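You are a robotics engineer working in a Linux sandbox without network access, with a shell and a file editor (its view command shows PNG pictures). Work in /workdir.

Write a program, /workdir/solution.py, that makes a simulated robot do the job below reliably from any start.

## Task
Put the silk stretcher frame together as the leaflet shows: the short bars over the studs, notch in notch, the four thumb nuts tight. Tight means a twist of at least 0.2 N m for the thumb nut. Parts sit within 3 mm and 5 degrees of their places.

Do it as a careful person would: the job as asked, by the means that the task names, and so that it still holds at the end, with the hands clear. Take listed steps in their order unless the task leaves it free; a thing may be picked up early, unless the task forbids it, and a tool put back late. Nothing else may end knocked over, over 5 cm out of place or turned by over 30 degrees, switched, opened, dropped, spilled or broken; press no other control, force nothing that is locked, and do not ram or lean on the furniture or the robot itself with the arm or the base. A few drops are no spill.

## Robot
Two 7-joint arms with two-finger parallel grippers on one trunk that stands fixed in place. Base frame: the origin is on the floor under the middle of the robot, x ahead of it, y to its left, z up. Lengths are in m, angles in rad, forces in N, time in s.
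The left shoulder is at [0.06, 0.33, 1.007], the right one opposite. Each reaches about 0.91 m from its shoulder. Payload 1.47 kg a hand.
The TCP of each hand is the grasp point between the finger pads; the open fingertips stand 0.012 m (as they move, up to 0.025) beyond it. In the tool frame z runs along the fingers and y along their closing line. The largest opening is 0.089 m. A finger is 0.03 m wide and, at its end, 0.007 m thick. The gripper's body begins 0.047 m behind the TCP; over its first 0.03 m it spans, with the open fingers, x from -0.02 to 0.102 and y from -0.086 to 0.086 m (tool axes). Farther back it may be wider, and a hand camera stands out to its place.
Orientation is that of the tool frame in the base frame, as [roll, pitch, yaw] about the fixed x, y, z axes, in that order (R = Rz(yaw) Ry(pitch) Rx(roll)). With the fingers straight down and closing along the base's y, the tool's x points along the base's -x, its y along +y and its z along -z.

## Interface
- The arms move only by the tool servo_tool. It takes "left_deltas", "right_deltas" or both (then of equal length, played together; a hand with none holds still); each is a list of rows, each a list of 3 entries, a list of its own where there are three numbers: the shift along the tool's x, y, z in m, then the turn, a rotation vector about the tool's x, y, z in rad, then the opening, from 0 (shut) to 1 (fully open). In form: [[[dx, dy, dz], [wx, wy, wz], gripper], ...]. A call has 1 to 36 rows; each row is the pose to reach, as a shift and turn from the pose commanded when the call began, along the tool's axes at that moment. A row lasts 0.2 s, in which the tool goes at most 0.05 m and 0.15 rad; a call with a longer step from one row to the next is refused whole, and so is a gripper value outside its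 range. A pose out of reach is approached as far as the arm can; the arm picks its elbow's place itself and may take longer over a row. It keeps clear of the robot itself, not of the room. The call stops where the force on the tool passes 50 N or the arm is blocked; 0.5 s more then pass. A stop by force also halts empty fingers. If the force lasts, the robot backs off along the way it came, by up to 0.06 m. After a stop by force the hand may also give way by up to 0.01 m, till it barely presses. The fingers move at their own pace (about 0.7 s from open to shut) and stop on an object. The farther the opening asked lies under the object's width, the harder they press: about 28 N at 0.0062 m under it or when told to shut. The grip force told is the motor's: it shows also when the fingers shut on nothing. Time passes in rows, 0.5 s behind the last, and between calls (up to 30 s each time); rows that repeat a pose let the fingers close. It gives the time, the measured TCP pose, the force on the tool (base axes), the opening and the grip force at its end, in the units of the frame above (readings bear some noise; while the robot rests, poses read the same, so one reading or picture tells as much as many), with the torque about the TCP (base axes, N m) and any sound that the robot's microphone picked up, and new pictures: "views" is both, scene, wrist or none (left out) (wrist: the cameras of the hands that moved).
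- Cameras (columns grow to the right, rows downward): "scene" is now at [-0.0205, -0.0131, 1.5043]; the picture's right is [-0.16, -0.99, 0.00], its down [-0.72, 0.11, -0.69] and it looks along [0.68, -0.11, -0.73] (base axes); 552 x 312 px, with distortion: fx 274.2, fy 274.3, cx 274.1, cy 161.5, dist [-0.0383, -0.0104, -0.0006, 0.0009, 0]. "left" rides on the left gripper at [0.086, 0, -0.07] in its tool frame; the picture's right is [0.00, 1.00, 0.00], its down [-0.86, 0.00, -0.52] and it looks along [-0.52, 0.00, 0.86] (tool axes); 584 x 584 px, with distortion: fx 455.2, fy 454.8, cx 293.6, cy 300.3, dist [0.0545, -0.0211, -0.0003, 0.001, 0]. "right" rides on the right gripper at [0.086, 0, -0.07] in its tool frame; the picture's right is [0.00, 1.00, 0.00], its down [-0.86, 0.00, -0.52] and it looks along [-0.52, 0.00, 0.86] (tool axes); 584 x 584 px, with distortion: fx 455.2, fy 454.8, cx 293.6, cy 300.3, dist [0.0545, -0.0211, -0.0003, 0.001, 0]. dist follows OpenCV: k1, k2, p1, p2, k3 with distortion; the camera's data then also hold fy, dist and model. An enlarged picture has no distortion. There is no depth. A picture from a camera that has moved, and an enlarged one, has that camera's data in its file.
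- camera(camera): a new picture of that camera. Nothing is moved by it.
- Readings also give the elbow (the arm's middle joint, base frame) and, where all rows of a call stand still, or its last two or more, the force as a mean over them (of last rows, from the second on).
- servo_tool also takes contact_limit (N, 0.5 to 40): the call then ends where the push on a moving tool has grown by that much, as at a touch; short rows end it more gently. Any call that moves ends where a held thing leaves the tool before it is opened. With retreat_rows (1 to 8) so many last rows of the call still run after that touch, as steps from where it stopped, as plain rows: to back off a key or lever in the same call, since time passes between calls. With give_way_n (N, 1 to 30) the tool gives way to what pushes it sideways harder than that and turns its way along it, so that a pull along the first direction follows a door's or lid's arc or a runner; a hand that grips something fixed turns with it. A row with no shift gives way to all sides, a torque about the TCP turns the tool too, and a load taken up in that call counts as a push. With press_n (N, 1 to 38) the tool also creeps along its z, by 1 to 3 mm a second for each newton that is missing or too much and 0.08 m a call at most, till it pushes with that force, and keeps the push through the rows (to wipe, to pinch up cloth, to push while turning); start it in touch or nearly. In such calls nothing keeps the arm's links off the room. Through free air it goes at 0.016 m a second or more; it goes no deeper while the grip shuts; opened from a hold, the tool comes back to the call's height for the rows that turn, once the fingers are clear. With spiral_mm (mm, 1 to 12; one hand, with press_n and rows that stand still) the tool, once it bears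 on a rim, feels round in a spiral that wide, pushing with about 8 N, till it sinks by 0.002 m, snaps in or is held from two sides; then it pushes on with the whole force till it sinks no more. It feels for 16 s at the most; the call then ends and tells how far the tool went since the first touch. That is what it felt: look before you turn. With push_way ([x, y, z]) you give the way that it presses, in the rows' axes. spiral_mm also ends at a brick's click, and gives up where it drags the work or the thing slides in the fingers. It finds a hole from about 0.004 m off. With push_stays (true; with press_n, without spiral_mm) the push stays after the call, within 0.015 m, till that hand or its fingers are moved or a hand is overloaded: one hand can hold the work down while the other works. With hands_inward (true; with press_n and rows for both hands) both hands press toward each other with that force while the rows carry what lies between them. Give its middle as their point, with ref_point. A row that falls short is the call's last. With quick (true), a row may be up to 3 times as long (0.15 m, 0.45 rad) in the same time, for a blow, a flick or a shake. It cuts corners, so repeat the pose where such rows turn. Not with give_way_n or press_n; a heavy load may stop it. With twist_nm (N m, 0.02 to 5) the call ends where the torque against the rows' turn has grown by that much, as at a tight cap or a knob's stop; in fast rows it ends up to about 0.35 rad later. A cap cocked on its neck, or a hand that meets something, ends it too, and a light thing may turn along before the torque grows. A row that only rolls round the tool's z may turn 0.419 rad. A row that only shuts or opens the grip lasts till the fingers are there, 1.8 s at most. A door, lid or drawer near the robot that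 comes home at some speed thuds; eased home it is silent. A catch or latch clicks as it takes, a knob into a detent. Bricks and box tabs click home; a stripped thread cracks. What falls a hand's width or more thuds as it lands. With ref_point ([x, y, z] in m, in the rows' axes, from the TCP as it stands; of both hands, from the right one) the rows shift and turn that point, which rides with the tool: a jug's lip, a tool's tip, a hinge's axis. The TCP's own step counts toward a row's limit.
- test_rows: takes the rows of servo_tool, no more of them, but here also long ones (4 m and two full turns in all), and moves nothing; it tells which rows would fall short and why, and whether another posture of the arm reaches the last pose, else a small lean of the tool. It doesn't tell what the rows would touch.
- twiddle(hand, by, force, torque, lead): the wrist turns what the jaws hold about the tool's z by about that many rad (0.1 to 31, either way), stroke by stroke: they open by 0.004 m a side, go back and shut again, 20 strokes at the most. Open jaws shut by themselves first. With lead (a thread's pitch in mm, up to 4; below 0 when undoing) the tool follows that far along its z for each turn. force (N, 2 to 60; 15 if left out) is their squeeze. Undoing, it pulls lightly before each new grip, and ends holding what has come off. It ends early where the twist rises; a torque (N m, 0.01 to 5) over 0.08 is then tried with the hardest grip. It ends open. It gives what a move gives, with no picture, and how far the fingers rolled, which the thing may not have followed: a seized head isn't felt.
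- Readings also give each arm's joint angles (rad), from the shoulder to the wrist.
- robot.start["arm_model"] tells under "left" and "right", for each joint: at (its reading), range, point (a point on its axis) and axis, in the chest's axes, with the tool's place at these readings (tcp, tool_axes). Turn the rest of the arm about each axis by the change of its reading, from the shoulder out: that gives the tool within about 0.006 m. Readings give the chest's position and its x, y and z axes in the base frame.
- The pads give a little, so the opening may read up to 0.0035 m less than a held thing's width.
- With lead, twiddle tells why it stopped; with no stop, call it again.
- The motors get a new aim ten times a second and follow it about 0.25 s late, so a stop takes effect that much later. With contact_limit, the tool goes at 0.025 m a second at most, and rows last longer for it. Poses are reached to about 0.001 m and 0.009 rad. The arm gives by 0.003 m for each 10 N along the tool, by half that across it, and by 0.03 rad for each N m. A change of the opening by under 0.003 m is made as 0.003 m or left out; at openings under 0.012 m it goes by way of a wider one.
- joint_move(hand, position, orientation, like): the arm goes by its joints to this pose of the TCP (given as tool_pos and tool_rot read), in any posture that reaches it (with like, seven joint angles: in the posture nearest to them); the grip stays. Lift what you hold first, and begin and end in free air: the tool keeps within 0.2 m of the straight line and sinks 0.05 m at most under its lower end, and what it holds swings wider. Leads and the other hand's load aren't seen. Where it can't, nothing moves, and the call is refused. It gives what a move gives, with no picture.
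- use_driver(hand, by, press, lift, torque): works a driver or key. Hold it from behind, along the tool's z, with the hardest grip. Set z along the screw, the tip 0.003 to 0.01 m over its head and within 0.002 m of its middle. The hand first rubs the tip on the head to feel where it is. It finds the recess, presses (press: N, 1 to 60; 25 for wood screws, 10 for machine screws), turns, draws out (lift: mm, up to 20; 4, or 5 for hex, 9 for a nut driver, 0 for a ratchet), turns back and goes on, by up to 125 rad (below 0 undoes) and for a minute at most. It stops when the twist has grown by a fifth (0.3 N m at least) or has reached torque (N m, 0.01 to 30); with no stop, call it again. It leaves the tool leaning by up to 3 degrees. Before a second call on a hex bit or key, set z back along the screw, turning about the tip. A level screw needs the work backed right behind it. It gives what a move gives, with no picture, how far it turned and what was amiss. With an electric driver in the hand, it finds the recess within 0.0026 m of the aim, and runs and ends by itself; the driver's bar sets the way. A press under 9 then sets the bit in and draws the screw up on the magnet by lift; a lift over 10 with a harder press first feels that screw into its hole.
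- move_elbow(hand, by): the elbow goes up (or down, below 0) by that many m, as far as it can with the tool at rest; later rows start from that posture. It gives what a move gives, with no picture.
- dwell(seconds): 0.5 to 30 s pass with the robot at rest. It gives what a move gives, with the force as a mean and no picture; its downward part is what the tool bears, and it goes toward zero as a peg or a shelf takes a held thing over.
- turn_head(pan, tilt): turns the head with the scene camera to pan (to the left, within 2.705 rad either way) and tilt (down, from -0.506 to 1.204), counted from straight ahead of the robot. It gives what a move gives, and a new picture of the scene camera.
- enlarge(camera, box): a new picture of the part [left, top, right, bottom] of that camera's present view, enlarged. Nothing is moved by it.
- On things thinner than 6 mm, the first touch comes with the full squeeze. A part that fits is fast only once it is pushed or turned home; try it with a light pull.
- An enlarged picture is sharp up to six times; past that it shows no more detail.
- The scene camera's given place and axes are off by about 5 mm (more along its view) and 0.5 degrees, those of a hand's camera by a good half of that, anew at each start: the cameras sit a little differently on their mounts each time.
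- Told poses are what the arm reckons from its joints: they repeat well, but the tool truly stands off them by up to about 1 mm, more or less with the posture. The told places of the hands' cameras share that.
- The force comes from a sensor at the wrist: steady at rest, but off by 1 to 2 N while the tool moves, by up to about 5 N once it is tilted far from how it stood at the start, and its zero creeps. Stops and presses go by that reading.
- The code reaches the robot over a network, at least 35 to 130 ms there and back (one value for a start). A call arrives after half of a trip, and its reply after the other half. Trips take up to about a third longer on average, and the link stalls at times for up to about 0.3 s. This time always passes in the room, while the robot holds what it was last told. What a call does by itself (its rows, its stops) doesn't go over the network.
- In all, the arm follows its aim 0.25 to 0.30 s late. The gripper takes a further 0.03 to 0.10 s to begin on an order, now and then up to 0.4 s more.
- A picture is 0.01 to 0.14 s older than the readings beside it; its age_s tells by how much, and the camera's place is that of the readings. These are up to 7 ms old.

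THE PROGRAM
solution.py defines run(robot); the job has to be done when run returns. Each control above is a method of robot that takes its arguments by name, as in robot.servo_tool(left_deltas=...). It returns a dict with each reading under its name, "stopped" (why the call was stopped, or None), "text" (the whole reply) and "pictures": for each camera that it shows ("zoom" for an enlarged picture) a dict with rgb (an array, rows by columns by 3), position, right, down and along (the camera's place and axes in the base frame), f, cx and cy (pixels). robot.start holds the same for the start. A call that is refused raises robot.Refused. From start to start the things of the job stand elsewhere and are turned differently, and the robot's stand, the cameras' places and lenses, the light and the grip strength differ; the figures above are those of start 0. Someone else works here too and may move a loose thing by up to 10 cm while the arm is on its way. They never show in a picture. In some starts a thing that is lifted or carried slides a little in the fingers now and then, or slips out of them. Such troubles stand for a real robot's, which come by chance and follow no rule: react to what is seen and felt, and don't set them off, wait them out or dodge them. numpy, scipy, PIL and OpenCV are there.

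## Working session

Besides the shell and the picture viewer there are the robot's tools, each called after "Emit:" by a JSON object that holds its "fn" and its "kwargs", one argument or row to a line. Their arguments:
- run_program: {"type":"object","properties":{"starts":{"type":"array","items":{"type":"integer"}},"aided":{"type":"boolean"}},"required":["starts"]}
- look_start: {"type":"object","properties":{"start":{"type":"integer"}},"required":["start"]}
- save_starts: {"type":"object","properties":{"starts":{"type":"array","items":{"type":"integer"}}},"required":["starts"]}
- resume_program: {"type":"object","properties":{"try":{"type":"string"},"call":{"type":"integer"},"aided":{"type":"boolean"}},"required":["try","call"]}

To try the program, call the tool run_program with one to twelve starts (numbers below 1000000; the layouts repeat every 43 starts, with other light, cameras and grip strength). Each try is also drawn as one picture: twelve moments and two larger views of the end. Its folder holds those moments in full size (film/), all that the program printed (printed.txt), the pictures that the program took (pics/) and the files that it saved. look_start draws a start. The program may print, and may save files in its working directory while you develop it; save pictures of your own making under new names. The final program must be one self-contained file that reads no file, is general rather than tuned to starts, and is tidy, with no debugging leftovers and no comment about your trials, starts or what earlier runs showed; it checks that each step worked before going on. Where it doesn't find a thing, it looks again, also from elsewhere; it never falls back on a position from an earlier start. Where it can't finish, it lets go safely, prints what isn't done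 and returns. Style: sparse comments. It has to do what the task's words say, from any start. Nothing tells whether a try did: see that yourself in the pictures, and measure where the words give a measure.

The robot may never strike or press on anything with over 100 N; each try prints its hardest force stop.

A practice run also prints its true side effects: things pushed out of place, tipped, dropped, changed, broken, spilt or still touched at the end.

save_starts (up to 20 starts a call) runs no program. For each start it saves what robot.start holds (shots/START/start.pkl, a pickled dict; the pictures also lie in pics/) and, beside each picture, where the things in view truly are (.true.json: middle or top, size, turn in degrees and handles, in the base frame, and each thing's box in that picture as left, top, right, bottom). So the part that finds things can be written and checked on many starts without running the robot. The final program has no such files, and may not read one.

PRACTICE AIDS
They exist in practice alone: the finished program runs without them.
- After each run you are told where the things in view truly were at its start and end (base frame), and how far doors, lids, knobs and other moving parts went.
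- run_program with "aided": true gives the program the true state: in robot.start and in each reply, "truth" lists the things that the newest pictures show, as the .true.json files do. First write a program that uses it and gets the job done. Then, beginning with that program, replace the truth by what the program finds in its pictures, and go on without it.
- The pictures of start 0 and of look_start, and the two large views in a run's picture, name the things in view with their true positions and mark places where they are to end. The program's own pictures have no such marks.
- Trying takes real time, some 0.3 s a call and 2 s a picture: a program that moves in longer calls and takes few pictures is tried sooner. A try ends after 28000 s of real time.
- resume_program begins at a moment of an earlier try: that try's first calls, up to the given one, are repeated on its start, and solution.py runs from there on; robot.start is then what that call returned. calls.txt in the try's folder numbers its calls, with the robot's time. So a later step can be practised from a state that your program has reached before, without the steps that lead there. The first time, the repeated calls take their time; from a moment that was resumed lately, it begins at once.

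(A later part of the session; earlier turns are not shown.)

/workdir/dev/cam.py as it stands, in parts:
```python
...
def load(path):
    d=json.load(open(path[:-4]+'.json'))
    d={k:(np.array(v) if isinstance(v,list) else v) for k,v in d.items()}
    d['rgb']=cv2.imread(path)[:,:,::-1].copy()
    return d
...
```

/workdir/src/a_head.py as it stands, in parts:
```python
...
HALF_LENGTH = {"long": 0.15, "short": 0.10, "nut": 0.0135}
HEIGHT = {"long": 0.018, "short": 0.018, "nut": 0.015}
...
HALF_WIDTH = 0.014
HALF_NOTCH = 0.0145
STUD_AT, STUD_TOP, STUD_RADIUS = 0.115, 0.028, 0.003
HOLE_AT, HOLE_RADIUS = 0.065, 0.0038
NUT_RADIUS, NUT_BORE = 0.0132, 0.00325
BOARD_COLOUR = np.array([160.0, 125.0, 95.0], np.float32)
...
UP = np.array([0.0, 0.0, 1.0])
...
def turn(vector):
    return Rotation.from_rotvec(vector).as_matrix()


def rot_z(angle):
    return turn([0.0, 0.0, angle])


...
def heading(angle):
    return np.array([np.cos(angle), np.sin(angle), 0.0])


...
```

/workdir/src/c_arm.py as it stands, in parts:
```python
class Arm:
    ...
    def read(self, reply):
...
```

View /workdir/dev/m.png

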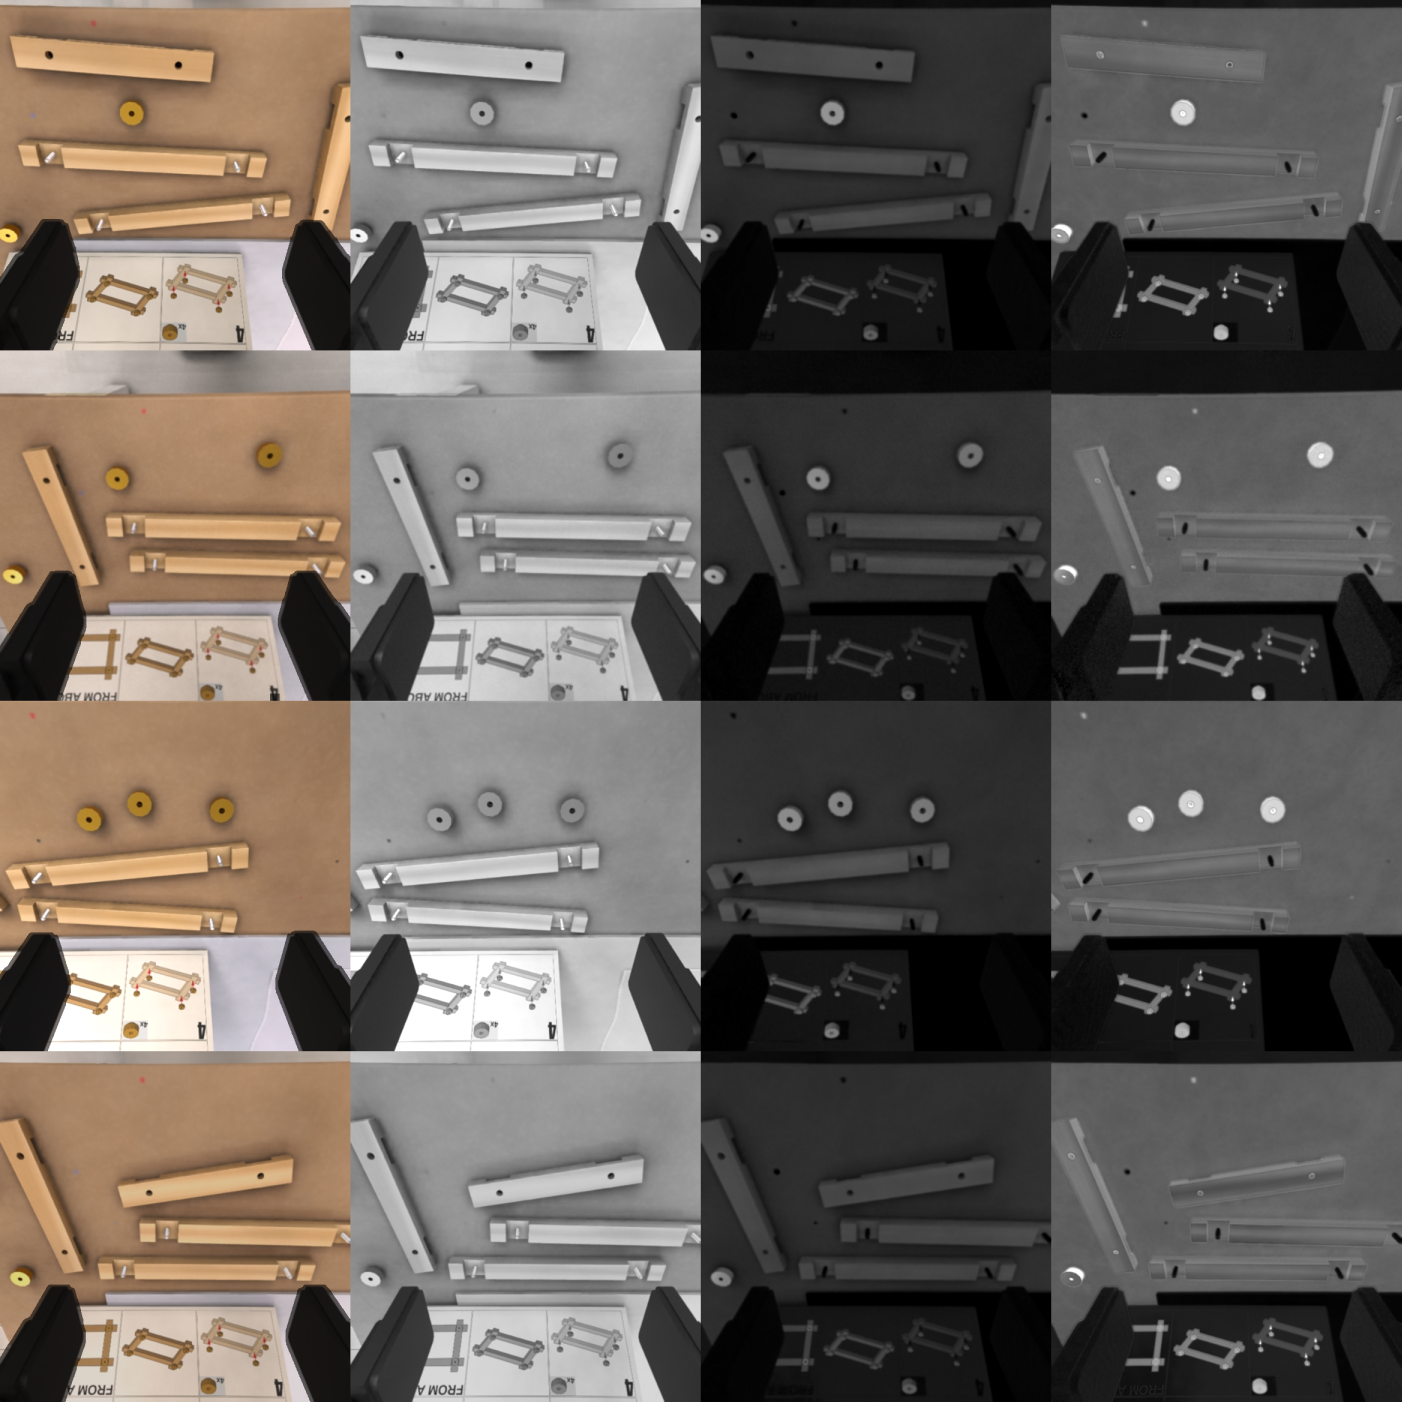

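```bash
cd /workdir && cat > src/b_vision.py <<'EOF'

X, Y, Z, YAW, PITCH = range(5)
LIGHT, BRASS, WARM = range(3)


class Part:
    def __init__(self, kind, pos, yaw=0.0, pitch=0.0):
        self.kind, self.state = kind, np.array([*pos, yaw, pitch], float)

    pos = property(lambda self: self.state[:3])
    yaw = property(lambda self: self.state[YAW])
    pitch = property(lambda self: self.state[PITCH])

    def copy(self):
        return Part(self.kind, self.pos, self.yaw, self.pitch)

    def axes(self):
        c, s, cp, sp = np.cos(self.yaw), np.sin(self.yaw), np.cos(self.pitch), np.sin(self.pitch)
        return np.array([[c * cp, -s, c * sp], [s * cp, c, s * sp], [-sp, 0.0, cp]])

    def point(self, along, across=0.0, up=0.0):
        return self.pos + self.axes() @ [along, across, up]

    def distance(self, points):
        """Signed distance of points from the footprint, seen from above."""
        local = (np.asarray(points)[..., :2] - self.pos[:2]) @ rot_z(self.yaw)[:2, :2]
        if self.kind == "nut":
            return np.linalg.norm(local, axis=-1) - HALF_LENGTH["nut"]
        over = np.abs(local) - [HALF_LENGTH[self.kind], HALF_WIDTH]
        return np.linalg.norm(np.maximum(over, 0), axis=-1) + np.minimum(over.max(-1), 0)

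    def rim(self):
        """Points that cover the footprint's outline."""
        if self.kind == "nut":
            local = ring(HALF_LENGTH["nut"], 12)[:, :2]
        else:
            half = HALF_LENGTH[self.kind]
            local = np.array(list(itertools.product(np.arange(-half, half + 1e-6, 0.01), (-HALF_WIDTH, 0, HALF_WIDTH))))
        return self.pos[:2] + local @ rot_z(self.yaw)[:2, :2].T


def ring(radius, count):
    angle = np.arange(count) * 2 * np.pi / count
    return radius * np.c_[np.cos(angle), np.sin(angle), np.zeros(count)]


class View:
    """A picture with its camera. `mount` corrects the told place (3) and axes (3) of the camera."""

    def __init__(self, picture, mount):
        self.told_eye = np.array(picture["position"], float)
        self.told_axes = Rotation.from_matrix(np.column_stack([picture[k] for k in ("right", "down", "along")])).as_matrix()
        self.focal = np.array([picture["f"], picture.get("fy", picture["f"])])
        self.centre = np.array([picture["cx"], picture["cy"]])
        self.dist = np.array(picture.get("dist", np.zeros(5)), float)
        self.mount = mount
        rgb = cv2.GaussianBlur(np.asarray(picture["rgb"], np.float32), (0, 0), 0.7)
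        red, green, blue = np.moveaxis(rgb, -1, 0)
        brown = (red > 1.08 * green) & (green > 1.05 * blue) & (green > 50) & (green < 1.75 * blue)
        if brown.mean() > 0.02:
            rgb *= BOARD_COLOUR / np.median(rgb[brown & (green <= np.percentile(green[brown], 80))], axis=0)
        red, green, blue = np.moveaxis(rgb, -1, 0)
        self.layers = np.dstack([(red + green) / 2, 1.5 * (green - blue), 600 * (red - blue) / (red + green + blue + 30)])
        black = ((rgb.max(-1) < 95) & (red - blue < 16)).astype(np.uint8)
        labels, _ = ndimage.label(cv2.morphologyEx(black, cv2.MORPH_OPEN, np.ones((5, 5))))
        fingers = np.isin(labels, np.setdiff1d(labels[-1], [0]))
        self.clear = 1 - cv2.dilate(fingers.astype(np.float32), np.ones((11, 11)))

    def camera(self):
        return self.told_eye + self.told_axes @ self.mount[:3], self.told_axes @ turn(self.mount[3:])

    def project(self, points):
        eye, axes = self.camera()
        local = (points - eye) @ axes
        depth = np.maximum(local[..., 2], 1e-3)
        x, y = local[..., 0] / depth, local[..., 1] / depth
        k1, k2, p1, p2, k3 = self.dist
        r2 = np.minimum(x * x + y * y, 2.0)
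        gain = 1 + r2 * (k1 + r2 * (k2 + r2 * k3))
        bent = np.stack([x * gain + 2 * p1 * x * y + p2 * (r2 + 2 * x * x),
                         y * gain + p1 * (r2 + 2 * y * y) + 2 * p2 * x * y], -1)
        return bent * self.focal + self.centre

    def sees(self, points, others=()):
        """Which points lie in the picture, behind neither a finger nor one of the other parts."""
        seen = sample(self.clear, self.project(points)) > 0.99
        eye = self.camera()[0]
        for other in others:
            top = other.pos[2] + HEIGHT[other.kind]
            for level in (top, top - 0.007, top - 0.014):
                ratio = (level - eye[2]) / (points[..., 2:] - eye[2])
                seen &= (points[..., 2] > level + 0.003) | (other.distance(eye + ratio * (points - eye)) > 0.002)
        return seen


def sample(image, pixels):
    """Bilinear samples at an array of (column, row); zero outside the image."""
    flat = np.clip(pixels, -10, 1e4).astype(np.float32).reshape(-1, pixels.shape[-2], 2)
    return cv2.remap(image, flat, None, cv2.INTER_LINEAR).reshape(pixels.shape[:-1] + image.shape[2:])


def outline(kind, eye):
    """Edge points of a part seen from `eye`, both in its own frame.

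    Rows hold the point, the way from bright to dark, the edge's tangent, the layers that show it and its group.
    """
    rows = []

    def add(points, darker, group, layers=(LIGHT, LIGHT), tangent=None):
        darker = np.broadcast_to(darker, points.shape)
        tangent = np.cross(UP, darker) if tangent is None else np.broadcast_to(tangent, points.shape)
        rows.append(np.c_[points, darker, tangent, np.tile([*layers, group], (len(points), 1))])

    def line(start, end, darker, group, count):
        points = np.linspace([*start, top], [*end, top], count)
        # A narrow strip of side face blurs into the top edge, so its lower edge is used then.
        strip = (eye - points) @ darker * top / max(eye[2], 0.03)
        points[(strip > 0) & (strip < 0.0015), 2] = 0.0
        add(points, darker, group)

    top = HEIGHT.get(kind)
    half = HALF_WIDTH - EDGE_ROUNDING
    if kind == "nut":
        add(ring(NUT_RADIUS, 48) + top * UP, ring(1, 48), 0, (BRASS, LIGHT))
        add(ring(NUT_BORE, 20) + top * UP, -ring(1, 20), 1, (BRASS, LIGHT))
    for group, sign in enumerate((1, -1) if kind in ("long", "short") else ()):
        ahead, aside = np.array([sign, 0, 0]), np.array([0, sign, 0])
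        end = sign * (HALF_LENGTH[kind] - EDGE_ROUNDING)
        line((-0.096, sign * half), (0.096, sign * half), aside, group, 49)
        line((end, -0.011), (end, 0.011), ahead, 2 + group, 12)
        if kind == "short":
            add(ring(HOLE_RADIUS, 20) + [sign * HOLE_AT, 0, top], -ring(1, 20), 4 + group)
            continue
        for way in (1, -1):
            wall = sign * (STUD_AT - way * (HALF_NOTCH + EDGE_ROUNDING))
            add(np.linspace([wall, -0.011, top], [wall, 0.011, top], 8), way * ahead, 2 + group)
            line((sign * 0.133, way * half), (sign * 0.147, way * half), way * aside * sign, 2 + group, 6)
    for group, along in enumerate({"long": (STUD_AT, -STUD_AT), "stud": (0.0,)}.get(kind, ())):
        foot = np.array([along, 0.0, 0.0])
        away = np.arctan2(*(foot - eye)[1::-1])
        for way in (1, -1):
            flank = heading(away + way * np.pi / 2)
            add(foot + STUD_RADIUS * flank + np.outer(np.linspace(0.021, 0.026, 5), UP), -flank, 4 + group, (WARM, WARM), UP)
        cap = np.array([heading(away + angle) for angle in np.linspace(-1.1, 1.1, 9)])
        add(foot + STUD_RADIUS * cap + (STUD_TOP - 0.001) * UP, -cap, 4 + group, (WARM, WARM))
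    return np.vstack(rows)


class Edges:
    """The visible edge points of a part in one view, and where the picture shows them."""

    def __init__(self, part, view, others=()):
        self.part, self.view = part, view
        axes = part.axes()
        rows = outline(part.kind, (view.camera()[0] - part.pos) @ axes)
        rows = rows[view.sees(part.pos + rows[:, :3] @ axes.T, others)]
        self.local, self.layers, self.group = rows[:, :3], rows[:, 9:11].astype(int), rows[:, 11].astype(int)
        points = part.pos + self.local @ axes.T
        self.pixels = view.project(points)
        darker, tangent = (view.project(points + 1e-4 * rows[:, k:k + 3] @ axes.T) - self.pixels for k in (3, 6))
        normal = tangent[:, ::-1] * [1, -1] / (np.linalg.norm(tangent, axis=1, keepdims=True) + 1e-12)
        self.scale = np.abs((darker * normal).sum(1)) / 1e-4 + 1e-6
        self.normal = normal * np.sign((darker * normal).sum(1))[:, None]
        self.found = np.zeros(len(rows), bool)
        self.sigma = np.hypot(0.35, 0.00012 * self.scale)

    def predicted(self):
        return self.view.project(self.part.pos + self.local @ self.part.axes().T)

    def drop(self, pixels, reach):
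        """How much darker it gets across the edge at `pixels` (..., point, 2), over `reach` pixels each way."""
        gap = self.normal * reach[:, None]
        fall = sample(self.view.layers, pixels - gap) - sample(self.view.layers, pixels + gap)
        index = np.arange(len(self.local))
        fall = np.maximum(fall[..., index, self.layers[:, 0]], fall[..., index, self.layers[:, 1]])
        return fall * (sample(self.view.clear, pixels) > 0.99)

    def snap(self, span):
        """Moves each point to the strongest edge within `span` metres."""
        if not len(self.local):
            return self
        steps = np.linspace(-1, 1, 25)
        reach = np.maximum(span * self.scale, 2.0)
        offsets = steps[:, None] * reach
        fall = self.drop(self.pixels + offsets[..., None] * self.normal, np.clip(0.0004 * self.scale, 1.0, 2.0))
        best = np.argmax(fall * (1 - 0.3 * steps[:, None] ** 2), axis=0)
        index = np.arange(len(best))
        peak = fall[best, index]
        weight = np.maximum(fall - 0.6 * peak, 0) * (np.abs(offsets - offsets[best, index]) < 2.5)
        self.pixels = self.pixels + self.normal * ((weight * offsets).sum(0) / (weight.sum(0) + 1e-9))[:, None]
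        self.found = (peak > 7) & (best > 0) & (best < len(steps) - 1)
        return self

    def misfit(self):
        return ((self.predicted() - self.pixels) * self.normal).sum(1) / self.sigma

    def support(self, *groups):
        """Share of the visible points (of these groups) that the picture bears out; None if too few are in view."""
        chosen = np.isin(self.group, groups) if groups else np.ones(len(self.group), bool)
        if chosen.sum() < 8:
            return None
        return float((self.found & (np.abs(self.misfit()) < 3.0))[chosen].mean())


def adjust(matches, knobs, rounds=4):
    """Robust least squares. A knob is ([(array, index), ...], spread of its prior)."""
    def shift(slots, amount):
        for array, index in slots:
            array[index] += amount

    def residuals():
        return np.concatenate([m.misfit()[m.found] for m in matches])

    prior = np.array([spread for _, spread in knobs]) ** -2.0
    moved = np.zeros(len(knobs))
    for _ in range(rounds):
        base = residuals()
        if len(base) < 6:
            return
        columns = []
        for slots, _ in knobs:
            shift(slots, 1e-5)
            columns.append((residuals() - base) / 1e-5)
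            shift(slots, -1e-5)
        slope = np.array(columns)
        weight = 1 / (1 + (base / max(1.5, 1.5 * np.median(np.abs(base)))) ** 2)
        step = -np.linalg.solve((slope * weight) @ slope.T + np.diag(prior), (slope * weight) @ base + prior * moved)
        moved += step
        for (slots, _), amount in zip(knobs, step):
            shift(slots, amount)


def search(part, view, reach, others=()):
    """Moves the part to the best of a grid of poses; `reach` maps a coordinate to (half range, step)."""
    edges = Edges(part, view, others)
    if len(edges.local) < 12:
        return
    slopes = []
    for index in reach:
        part.state[index] += 1e-5
        slopes.append((edges.predicted() - edges.pixels) / 1e-5)
        part.state[index] -= 1e-5
    grid = np.array(list(itertools.product(*[np.arange(-round(half / step), round(half / step) + 1) * step
                                             for half, step in reach.values()])))
    pixels = edges.pixels + np.tensordot(grid, np.array(slopes), 1)
    fall = edges.drop(pixels, np.maximum(0.0011 * edges.scale, 1.3))
    score = np.clip(fall, -10, 45) @ np.where(edges.group < 2, 1.0, 2.0)
    part.state[list(reach)] += grid[np.argmax(score)]


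def locate(guess, view, reach=0.006, others=(), free=()):
    """Fits a part near `guess` to a view. Gives its Edges, whose part holds the fitted pose."""
    part = guess.copy()
    is_bar = part.kind in ("long", "short")
    if reach:
        grid = {X: (reach, 0.0012), Y: (reach, 0.0012)}
        if is_bar:
            grid[YAW] = (min(6 * reach, 0.06), 0.012)
        search(part, view, grid, others)
    knobs = [([(part.state, index)], 0.003 if index <= Z else 0.03) for index in (X, Y, *((YAW,) if is_bar else ()), *free)]
    for span in (0.002, 0.0012, 0.0008):
        edges = Edges(part, view, others).snap(span)
        adjust([edges], knobs, 2)
    return edges


class Grid:
    """The bench seen from above: rows run along x, columns along y."""
    STEP = 0.002
    xs, ys = np.arange(0.2, 0.9, STEP), np.arange(-0.75, 0.7, STEP)
    points = np.stack(np.meshgrid(xs, ys, indexing="ij"), -1)

    @classmethod
    def cells(cls, points):
        return ((np.asarray(points)[..., :2] - cls.points[0, 0]) / cls.STEP)[..., ::-1]

    @classmethod
    def flatten(cls, view, level):
        """The view's layers on the plane at `level`, and how sharply each cell is seen (0 where it is not)."""
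        points = np.dstack([cls.points, np.full(cls.points.shape[:2], level)])
        pixels = view.project(points)
        eye = view.camera()[0]
        sharpness = (eye[2] - level) / np.linalg.norm(points - eye, axis=-1) ** 3
        return sample(view.layers, pixels), sharpness * (sample(view.clear, pixels) > 0.99)

    @classmethod
    def mosaic(cls, views, level):
        layers, sharpness = zip(*[cls.flatten(view, level) for view in views])
        best = np.argmax(sharpness, axis=0)
        merged = np.take_along_axis(np.array(layers), best[None, ..., None], 0)[0]
        return merged * (np.max(sharpness, axis=0) > 0)[..., None]


def is_wood(layers):
    return (layers[..., WARM] > 60) & (layers[..., LIGHT] > 40)


def find_board(views, level):
    """Mask of the bare brown strip that the parts lie on."""
    votes = np.zeros((2,) + Grid.points.shape[:2])
    for view in views:
        layers, sharpness = Grid.flatten(view, level)
        votes[0] += sharpness * is_wood(layers)
        votes[1] += sharpness
    mask = ndimage.binary_opening(votes[0] > 0.4 * votes[1], iterations=3)
    labels, count = ndimage.label(mask)
    if not count:
        return mask
    return ndimage.binary_fill_holes(labels == 1 + np.argmax(np.bincount(labels.ravel())[1:]))


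def peaks(score, floor, apart, limit):
    top = (score == ndimage.maximum_filter(score, apart)) & (score > floor)
    cells = np.argwhere(top)
    return cells[np.argsort(-score[top])[:limit]]


def bar_candidates(light, near, level):
    """Places where a bright ridge of a bar's width runs for 0.2 m."""
    rows, columns = light.shape
    size = int(np.hypot(rows, columns)) + 1
    best, best_yaw = np.zeros_like(light), np.zeros_like(light)
    for degrees in range(0, 180, 3):
        warp = cv2.getRotationMatrix2D((columns / 2, rows / 2), degrees, 1.0)
        warp[:, 2] += [(size - columns) / 2, (size - rows) / 2]
        turned = cv2.warpAffine(light, warp, (size, size))
        inner = np.minimum(*(np.roll(cv2.blur(turned, (3, 5)), k, 0) for k in (3, -3)))
        outer = np.maximum(*(np.roll(cv2.blur(turned, (3, 3)), k, 0) for k in (10, -10)))
        ridge = np.clip(inner - outer, 0, 35)
        beyond = cv2.blur(ridge, (9, 1))
        score = cv2.blur(ridge, (99, 1)) - 0.1 * (np.roll(beyond, 56, 1) + np.roll(beyond, -56, 1))
        score = cv2.warpAffine(score, warp, (columns, rows), flags=cv2.INTER_LINEAR | cv2.WARP_INVERSE_MAP)
        best_yaw[score > best] = np.pi / 2 - np.radians(degrees)
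        best = np.maximum(best, score)
    return [([*Grid.points[i, j], level], best_yaw[i, j]) for i, j in peaks(best * near, 14, 13, 14)]


def nut_candidates(layers, near, level):
    """Places of a yellow or glaring disc with a darker bore."""
    radius = np.hypot(*np.mgrid[-11:12, -11:12]) * Grid.STEP
    mean = lambda image, low, high: cv2.filter2D(image, -1, ((radius >= low) & (radius < high)) / np.sum((radius >= low) & (radius < high)))
    score = np.zeros(layers.shape[:2], np.float32)
    for layer in (BRASS, LIGHT):
        image = np.ascontiguousarray(layers[..., layer])
        disc = mean(image, 0.005, 0.012)
        score = np.maximum(score, np.minimum(disc - mean(image, 0.015, 0.021), disc - mean(image, 0, 0.0025)))
    return [[*Grid.points[i, j], level] for i, j in peaks(score * near, 18, 9, 14)]


def credibility(edges):
    """0 to 1: how well the fit shows a part of just this kind."""
    if edges.part.kind == "nut":
        shares = [edges.support(0), edges.support(1)]
    else:
        shares = [edges.support(0, 1), edges.support(2, 3), edges.support(4, 5)]
    return 0.0 if None in shares else float(np.mean(shares) * min(1.0, 2 * min(shares)))


def best_fit(guess, views, reach, others=()):
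    """The fit in the most telling of the views."""
    ranked = sorted(views, key=lambda view: -Edges(guess, view).scale.sum())[:2]
    return max((locate(guess, view, reach, others) for view in ranked), key=lambda e: credibility(e) * len(e.local) ** 0.25)


def find_parts(views, board, level):
    """All upright parts on the board, the most credible first."""
    layers = Grid.mosaic(views, level + 0.017)
    near = ndimage.binary_dilation(board, iterations=3)
    guesses = [Part(kind, pos, yaw) for pos, yaw in bar_candidates(np.ascontiguousarray(layers[..., LIGHT]), near, level)
               for kind in ("long", "short")]
    guesses += [Part("nut", pos) for pos in nut_candidates(layers, near, level)]
    fits = sorted((best_fit(guess, views, 0.006) for guess in guesses), key=lambda e: -credibility(e))
    return fits

EOF
sed -i 's/^HALF_NOTCH = 0.0145$/HALF_NOTCH, EDGE_ROUNDING = 0.0145, 0.0002/' src/a_head.py
cat > dev/t2.py <<'EOF'
import sys,pickle,time,json
exec(open('src/a_head.py').read()+open('src/b_vision.py').read())
np.set_printoptions(precision=1,suppress=True,linewidth=200)
ims=[]
for s in (0,2,10,20,28,31,33,34):
    log=pickle.load(open(f'runs/008_start{s}/log.pkl','rb'))
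    t0=time.time()
    views=[View(l[2],np.zeros(6)) for l in log[:4]]
    truth={(t['name'],tuple(t['centre'])):t for l in log[:4] for t in l[3]}.values()
    board=find_board(views,0.9); t1=time.time()
    fits=find_parts(views,board,0.9)
    out=[]
    for e in fits:
        if credibility(e)<0.15: continue
        t=min(truth,key=lambda t:np.linalg.norm(np.array(t['centre'][:2])-e.part.pos[:2]))
        d=np.linalg.norm(np.array(t['centre'][:2])-e.part.pos[:2])
        out.append(f"{e.part.kind[0]}{'' if e.part.kind in t['name'] else '!'} {credibility(e):.2f} {d*1e3:.1f}")
    print(s,f'{t1-t0:.1f} {time.time()-t1:.1f}',' | '.join(out))
    m=Grid.mosaic(views,0.917)[...,0]; ims.append(np.dstack([m,m,m*(0.5+0.5*board)])[::-1,::-1])
cv2.imwrite('dev/m.png',np.clip(np.vstack([np.hstack(ims[i:i+2]) for i in range(0,8,2)]),0,255).astype(np.uint8))
EOF
python3 dev/t2.py
```

```text
0 0.3 2.1 l 1.00 2.7 | l 1.00 3.3 | n 1.00 1.2 | n 1.00 1.8 | n 1.00 3.0 | n 1.00 2.2 | s 0.98 1.2 | s! 0.78 51.7 | s 0.77 0.5 | s! 0.69 52.5 | n! 0.35 94.2 | n! 0.24 99.1 | s! 0.19 47.2 | n! 0.17 66.2
2 0.3 1.8 n 1.00 5.6 | n 1.00 4.8 | n 1.00 1.8 | n 1.00 1.0 | s 0.98 5.2 | l 0.98 4.8 | l 0.98 5.1 | s 0.78 1.9 | n! 0.41 93.4 | n! 0.28 67.2 | s! 0.26 56.9
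10 0.3 1.8 l 1.00 2.0 | s 1.00 1.5 | l 1.00 1.7 | n 1.00 1.1 | n 1.00 2.7 | n 1.00 2.5 | n 1.00 1.8 | s 0.89 2.3 | l 0.20 49.3 | s! 0.19 48.1 | s! 0.16 49.4
20 0.3 1.8 s 1.00 1.6 | l 1.00 2.9 | n 1.00 2.8 | n 1.00 6.0 | n 1.00 0.6 | n 1.00 0.3 | l 0.96 4.0 | s 0.87 3.8 | n 0.45 83.6 | n! 0.45 90.3
28 0.3 2.0 s 1.00 3.1 | n 1.00 2.9 | n 1.00 1.4 | n 1.00 2.4 | n 1.00 3.5 | s 0.97 1.0 | l 0.95 3.1 | l 0.94 2.5 | n 0.27 102.3
31 0.3 2.2 s 1.00 4.0 | l 1.00 4.3 | l 1.00 4.3 | n 1.00 4.2 | n 1.00 6.1 | n 1.00 4.5 | n 1.00 5.0 | s 0.98 4.1 | n! 0.18 72.2
33 0.3 1.9 l 1.00 1.9 | l 1.00 2.8 | n 1.00 4.4 | n 1.00 4.3 | n 1.00 3.5 | n 1.00 3.0 | s 1.00 3.3 | s 0.99 4.0 | n! 0.33 99.5 | n! 0.30 111.8
34 0.3 1.8 l 1.00 1.8 | s 1.00 4.0 | l 1.00 2.0 | n 1.00 2.1 | n 1.00 4.1 | n 1.00 3.5 | n 1.00 7.1 | s 0.75 4.1 | n! 0.47 106.7 | n! 0.41 95.2 | n! 0.35 60.2 | n! 0.28 65.7 | s! 0.21 1.6 | n! 0.19 64.0 | n! 0.17 65.3
```

View /workdir/dev/m.png

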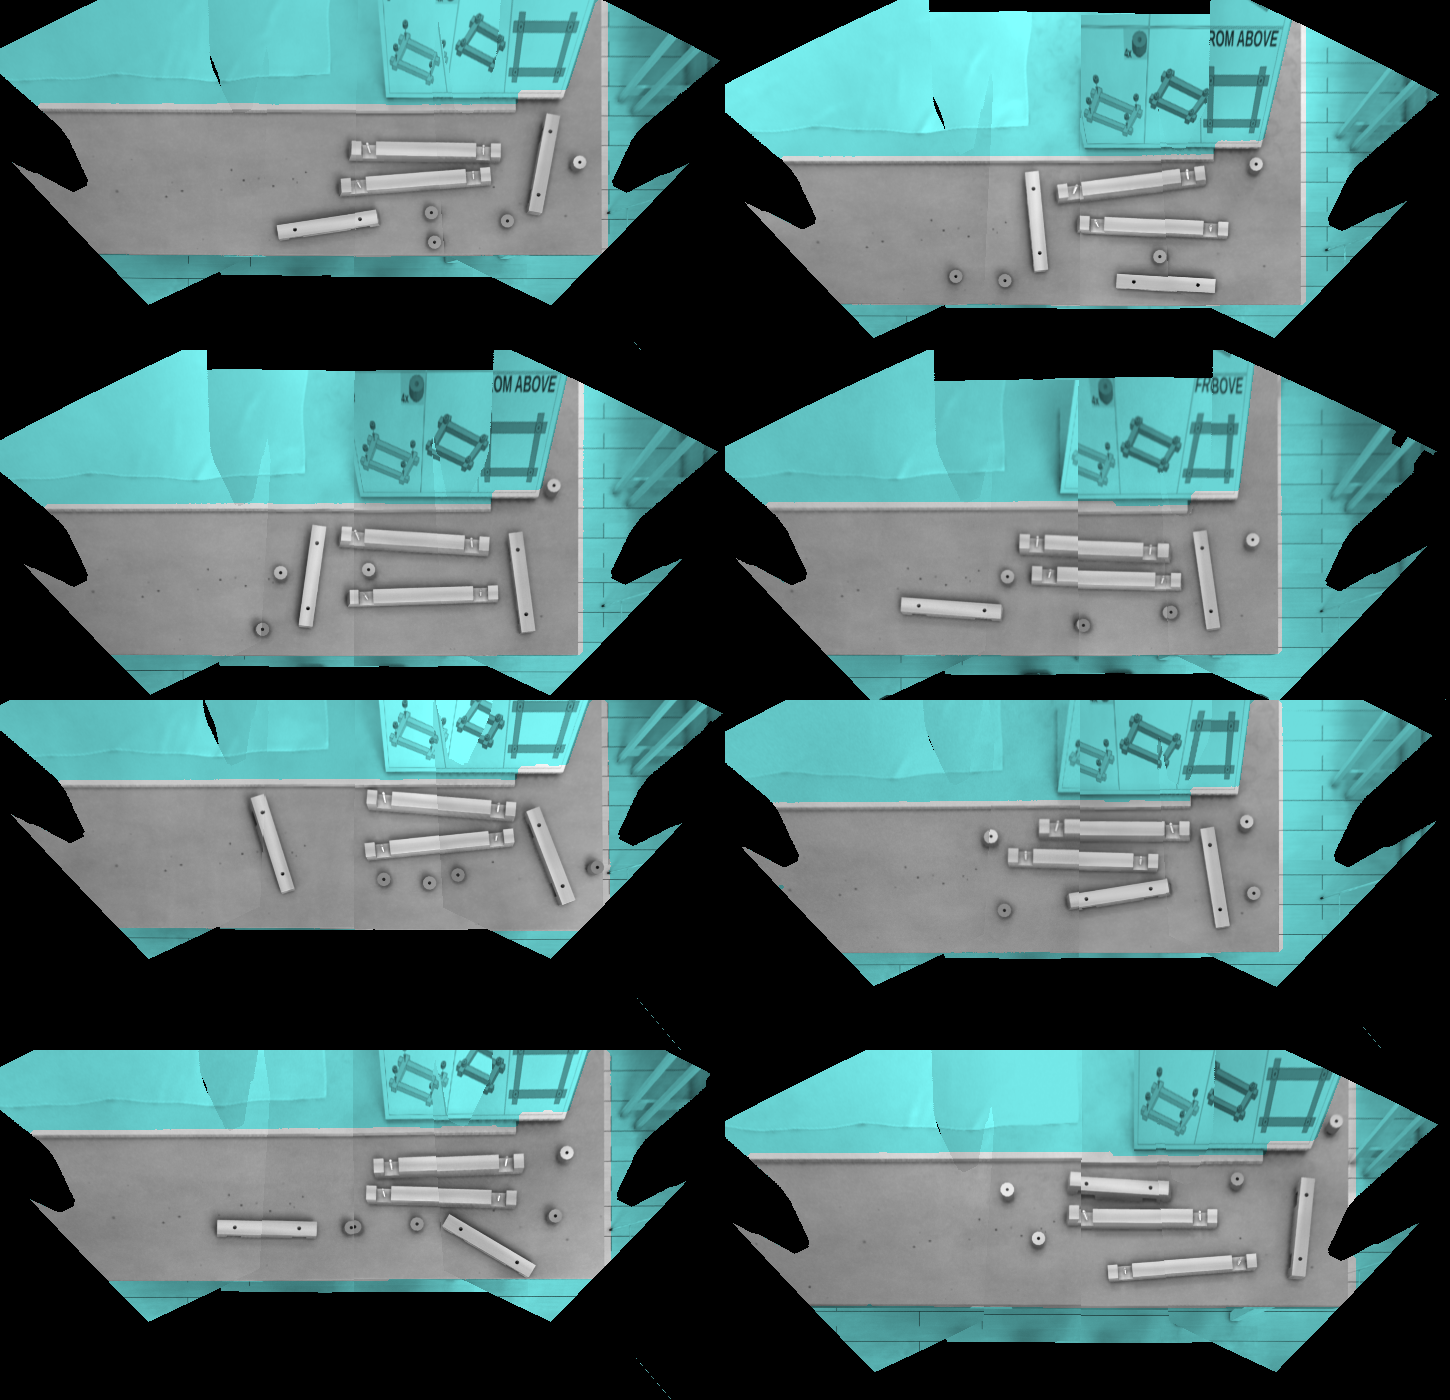

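```bash
cd /workdir && python3 - <<'EOF'
s=open('src/b_vision.py').read()
a=s.index('def credibility'); 
s=s[:a]+'''def credibility(edges):
    """0 to 1: how well the fit shows a part of just this kind."""
    shares = [edges.support(group) for group in range(2 if edges.part.kind == "nut" else 6)]
    seen = [share for share in shares if share is not None]
    if len(seen) < max(2, len(shares) - 3):
        return 0.0
    return float(np.mean(seen) * min(1.0, 0.3 + 1.5 * min(seen)) * (len(seen) / len(shares)) ** 0.25)


def best_fit(guess, views, reach, others=()):
    """The fit in the most telling of the views."""
    ranked = sorted(views, key=lambda view: -np.sqrt(Edges(guess, view).scale).sum())[:2]
    return max((locate(guess, view, reach, others) for view in ranked), key=credibility)


def find_parts(views, board, level):
    """All upright parts on the board, the most credible first."""
    near = ndimage.binary_dilation(board, iterations=3)
    light = np.ascontiguousarray(Grid.mosaic(views, level + HEIGHT["long"])[..., LIGHT])
    fits = [best_fit(Part(kind, pos, yaw), views, 0.006)
            for pos, yaw in bar_candidates(light, near, level) for kind in ("long", "short")]
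    for view in views:
        layers, sharpness = Grid.flatten(view, level + HEIGHT["nut"])
        fits += [locate(Part("nut", pos), view, 0.003) for pos in nut_candidates(layers, near & (sharpness > 0), level)]
    return sorted(fits, key=lambda e: -credibility(e) - 1e-5 * e.scale.mean())


def calibrate(parts, views):
    """Fits the views' common camera mount, the parts and their common height. Gives the matches used."""
    mount = views[0].mount
    knobs = [([(mount, index)], 0.004 if index < 3 else 0.006) for index in range(6)]
    matches = [locate(part, view, 0.008, free=(Z,)) for part in parts for view in views]
    owners = [part for part in parts for _ in views]
    pairs = [(m, part) for m, part in zip(matches, owners) if credibility(m) > 0.55]
    parts = [part for part in parts if any(owner is part for _, owner in pairs)]
    if not parts:
        return []
    for match, part in pairs:
        match.part = part
    knobs += [([(part.state, index)], 0.02 if index < Z else 0.1) for part in parts for index in (X, Y, YAW)]
    knobs.append(([(part.state, Z) for part in parts], 0.02))
    matches = [match for match, _ in pairs]
    adjust(matches, knobs, 8)
    for span in (0.0012, 0.0008):
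        matches = [Edges(m.part, m.view).snap(span) for m in matches]
        adjust(matches, knobs, 3)
    return matches

'''
open('src/b_vision.py','w').write(s)
EOF
cat > dev/t2.py <<'EOF'
import sys,pickle,time,json
exec(open('src/a_head.py').read()+open('src/b_vision.py').read())
np.set_printoptions(precision=1,suppress=True,linewidth=200)
from collections import defaultdict
res=defaultdict(list)
for s in (0,2,10,20,28,31,33,34):
    log=pickle.load(open(f'runs/008_start{s}/log.pkl','rb'))
    truth=list({(t['name'],tuple(t['centre'])):t for l in log[4:] for t in l[3] if 'leaf' not in t['name']}.values())
    for sel in ((4,5,6,7,8,9),(5,6,7),(4,5,8)):
        mount=np.zeros(6)
        views=[View(log[i][2],mount) for i in sel]
        parts=[Part('nut' if 'nut' in t['name'] else t['name'].split()[0],t['centre'][:2]+[0.9],np.radians(t['yaw'])) for t in truth]
        p0=[p.copy() for p in parts]
        t0=time.time()
        ms=calibrate(parts,views)
        r=np.concatenate([(m.misfit()*m.sigma/m.scale)[m.found] for m in ms])
        used=[(p,q) for p,q in zip(parts,p0) if any(m.part is p for m in ms)]
        print(s,len(sel),f'{time.time()-t0:.1f}s n={len(ms)}',mount*1e3,'z %.4f'%ms[0].part.pos[2],'mad %.2f'%(np.median(np.abs(r))*1e3),'err',np.mean([p.pos[:2]-q.pos[:2] for p,q in used],0)*1e3, np.std([p.pos[:2]-q.pos[:2] for p,q in used],0)*1e3)
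        if len(sel)==6:
            for m in ms:
                rr=m.misfit()*m.sigma/m.scale*1e3
                for g in set(m.group):
                    k=(m.group==g)
                    if (k&m.found).sum()>4: res[m.part.kind,g//2 if m.part.kind!='nut' else g].append((np.median(rr[k&m.found]),m.support(g) or np.nan))
for k in sorted(res):
    a=np.array(res[k]); print(k,len(a),'model-minus-seen outward mm: mean %.2f sd %.2f'%(a[:,0].mean(),a[:,0].std()),'support %.2f min %.2f'%(np.nanmean(a[:,1]),np.nanmin(a[:,1])))
EOF
python3 dev/t2.py
```

```text
0 6 1.0s n=25 [ 2.4 -0.7 -3.3 -3.3 -3.6  0.4] z 0.8996 mad 0.12 err [-0.5 -0.2] [0.3 0.5]
0 3 0.6s n=15 [  2.1  15.9 -31.4  -2.7  -1.2  -3.9] z 0.9320 mad 0.11 err [-0.7 -0.7] [0.5 0.5]
0 3 0.5s n=12 [ 1.2 -0.7 -3.4 -4.6  1.6 -8.7] z 0.9000 mad 0.09 err [-0.4 -0.6] [1.3 1.1]
2 6 0.8s n=20 [-2.2  3.7  1.  -1.3  0.6 -4.1] z 0.9001 mad 0.10 err [0.7 0.7] [0.5 0.3]
2 3 0.4s n=10 [-1.6  3.5  1.5 -1.4 -2.6  0.7] z 0.8996 mad 0.11 err [0.7 0.8] [0.1 0.4]
2 3 0.4s n=11 [-1.8  3.7  1.7 -1.2 -0.8 -2. ] z 0.9001 mad 0.08 err [0.8 0.9] [0.4 0.4]
10 6 0.6s n=14 [-0.   1.1  0.8  0.9  2.4 -0.9] z 0.8994 mad 0.12 err [-0.3  1. ] [0.2 0.4]
10 3 0.4s n=8 [-0.3  0.2  2.9  2.2  4.4 -5.2] z 0.8969 mad 0.11 err [-0.5  1.1] [0.7 0.4]
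10 3 0.3s n=8 [ 0.2  0.9  0.9  0.1  1.7 -1.4] z 0.8994 mad 0.08 err [-0.3  0.8] [0.3 0.1]
20 6 0.9s n=22 [-2.8  2.6 -4.9  0.4  2.4  1.6] z 0.8996 mad 0.14 err [ 1.1 -0.3] [0.5 0.4]
20 3 0.5s n=11 [-2.8  4.3 -7.7  0.8  2.2  5.1] z 0.9027 mad 0.12 err [ 1.2 -0.4] [0.5 0.4]
20 3 0.4s n=11 [-2.9  2.7 -4.4  1.1  3.2  1.8] z 0.8995 mad 0.13 err [ 1.1 -0.1] [0.5 0.4]
28 6 1.0s n=25 [ 1.7 -0.7  2.4 -6.5  1.1  4.1] z 0.9002 mad 0.16 err [-0.1  0.7] [0.3 0.3]
28 3 0.6s n=15 [  4.5  16.9 -26.8  -7.1 -17.   35.7] z 0.9343 mad 0.13 err [-0.1  1.6] [3.7 2.1]
28 3 0.6s n=13 [ 1.1 -0.8  2.4 -7.   3.9 -0.2] z 0.9001 mad 0.11 err [0.  0.3] [0.5 0.4]
31 6 1.1s n=23 [-4.1 -1.8  0.5  1.7  1.8 -4.2] z 0.8991 mad 0.09 err [ 0.5 -0.8] [0.9 0.6]
31 3 0.6s n=13 [ -3.  -14.7  21.3   1.5  -5.3   8.4] z 0.8746 mad 0.09 err [ 0.9 -0.9] [1.2 0.5]
31 3 0.6s n=14 [-4.  -1.7  0.4  2.   1.3 -3. ] z 0.8993 mad 0.08 err [ 0.7 -0.6] [0.7 0.5]
33 6 0.9s n=23 [ 1.1 -0.   0.4  2.6 -2.  18.1] z 0.9007 mad 0.12 err [ 0.4 -0.4] [1.6 0.9]
33 3 0.6s n=13 [ -0.8   6.9 -10.8   1.8  10.2  -6.1] z 0.9145 mad 0.09 err [ 1.3 -0.3] [2.2 1.1]
33 3 0.6s n=14 [ 1.2  0.3  0.5  4.  -2.5 19.2] z 0.9007 mad 0.13 err [-0.1 -0.3] [1.6 0.9]
34 6 0.6s n=13 [-1.3  2.3 -4.   0.2 -2.9 -5.3] z 0.8999 mad 0.11 err [ 0.6 -0.5] [0.7 0.5]
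34 3 0.3s n=6 [-0.1  5.3 -9.6 -1.5 -8.8 -0.8] z 0.9063 mad 0.08 err [ 0.7 -1.1] [0.1 0.3]
34 3 0.3s n=8 [-1.4  2.7 -4.8  1.6 -3.   0.4] z 0.9005 mad 0.08 err [ 0.5 -0.7] [0.2 0.2]
('long', np.int64(0)) 155 model-minus-seen outward mm: mean -0.04 sd 0.14 support 0.99 min 0.27
('long', np.int64(1)) 95 model-minus-seen outward mm: mean 0.07 sd 0.15 support 0.95 min 0.25
('long', np.int64(2)) 85 model-minus-seen outward mm: mean 0.05 sd 0.28 support 0.92 min 0.32
('nut', np.int64(0)) 56 model-minus-seen outward mm: mean -0.19 sd 0.19 support 0.92 min 0.46
('nut', np.int64(1)) 56 model-minus-seen outward mm: mean -0.10 sd 0.13 support 1.00 min 1.00
('short', np.int64(0)) 62 model-minus-seen outward mm: mean -0.05 sd 0.12 support 0.98 min 0.70
('short', np.int64(1)) 33 model-minus-seen outward mm: mean 0.12 sd 0.16 support 0.99 min 0.83
('short', np.int64(2)) 43 model-minus-seen outward mm: mean -0.01 sd 0.09 support 0.99 min 0.70
```

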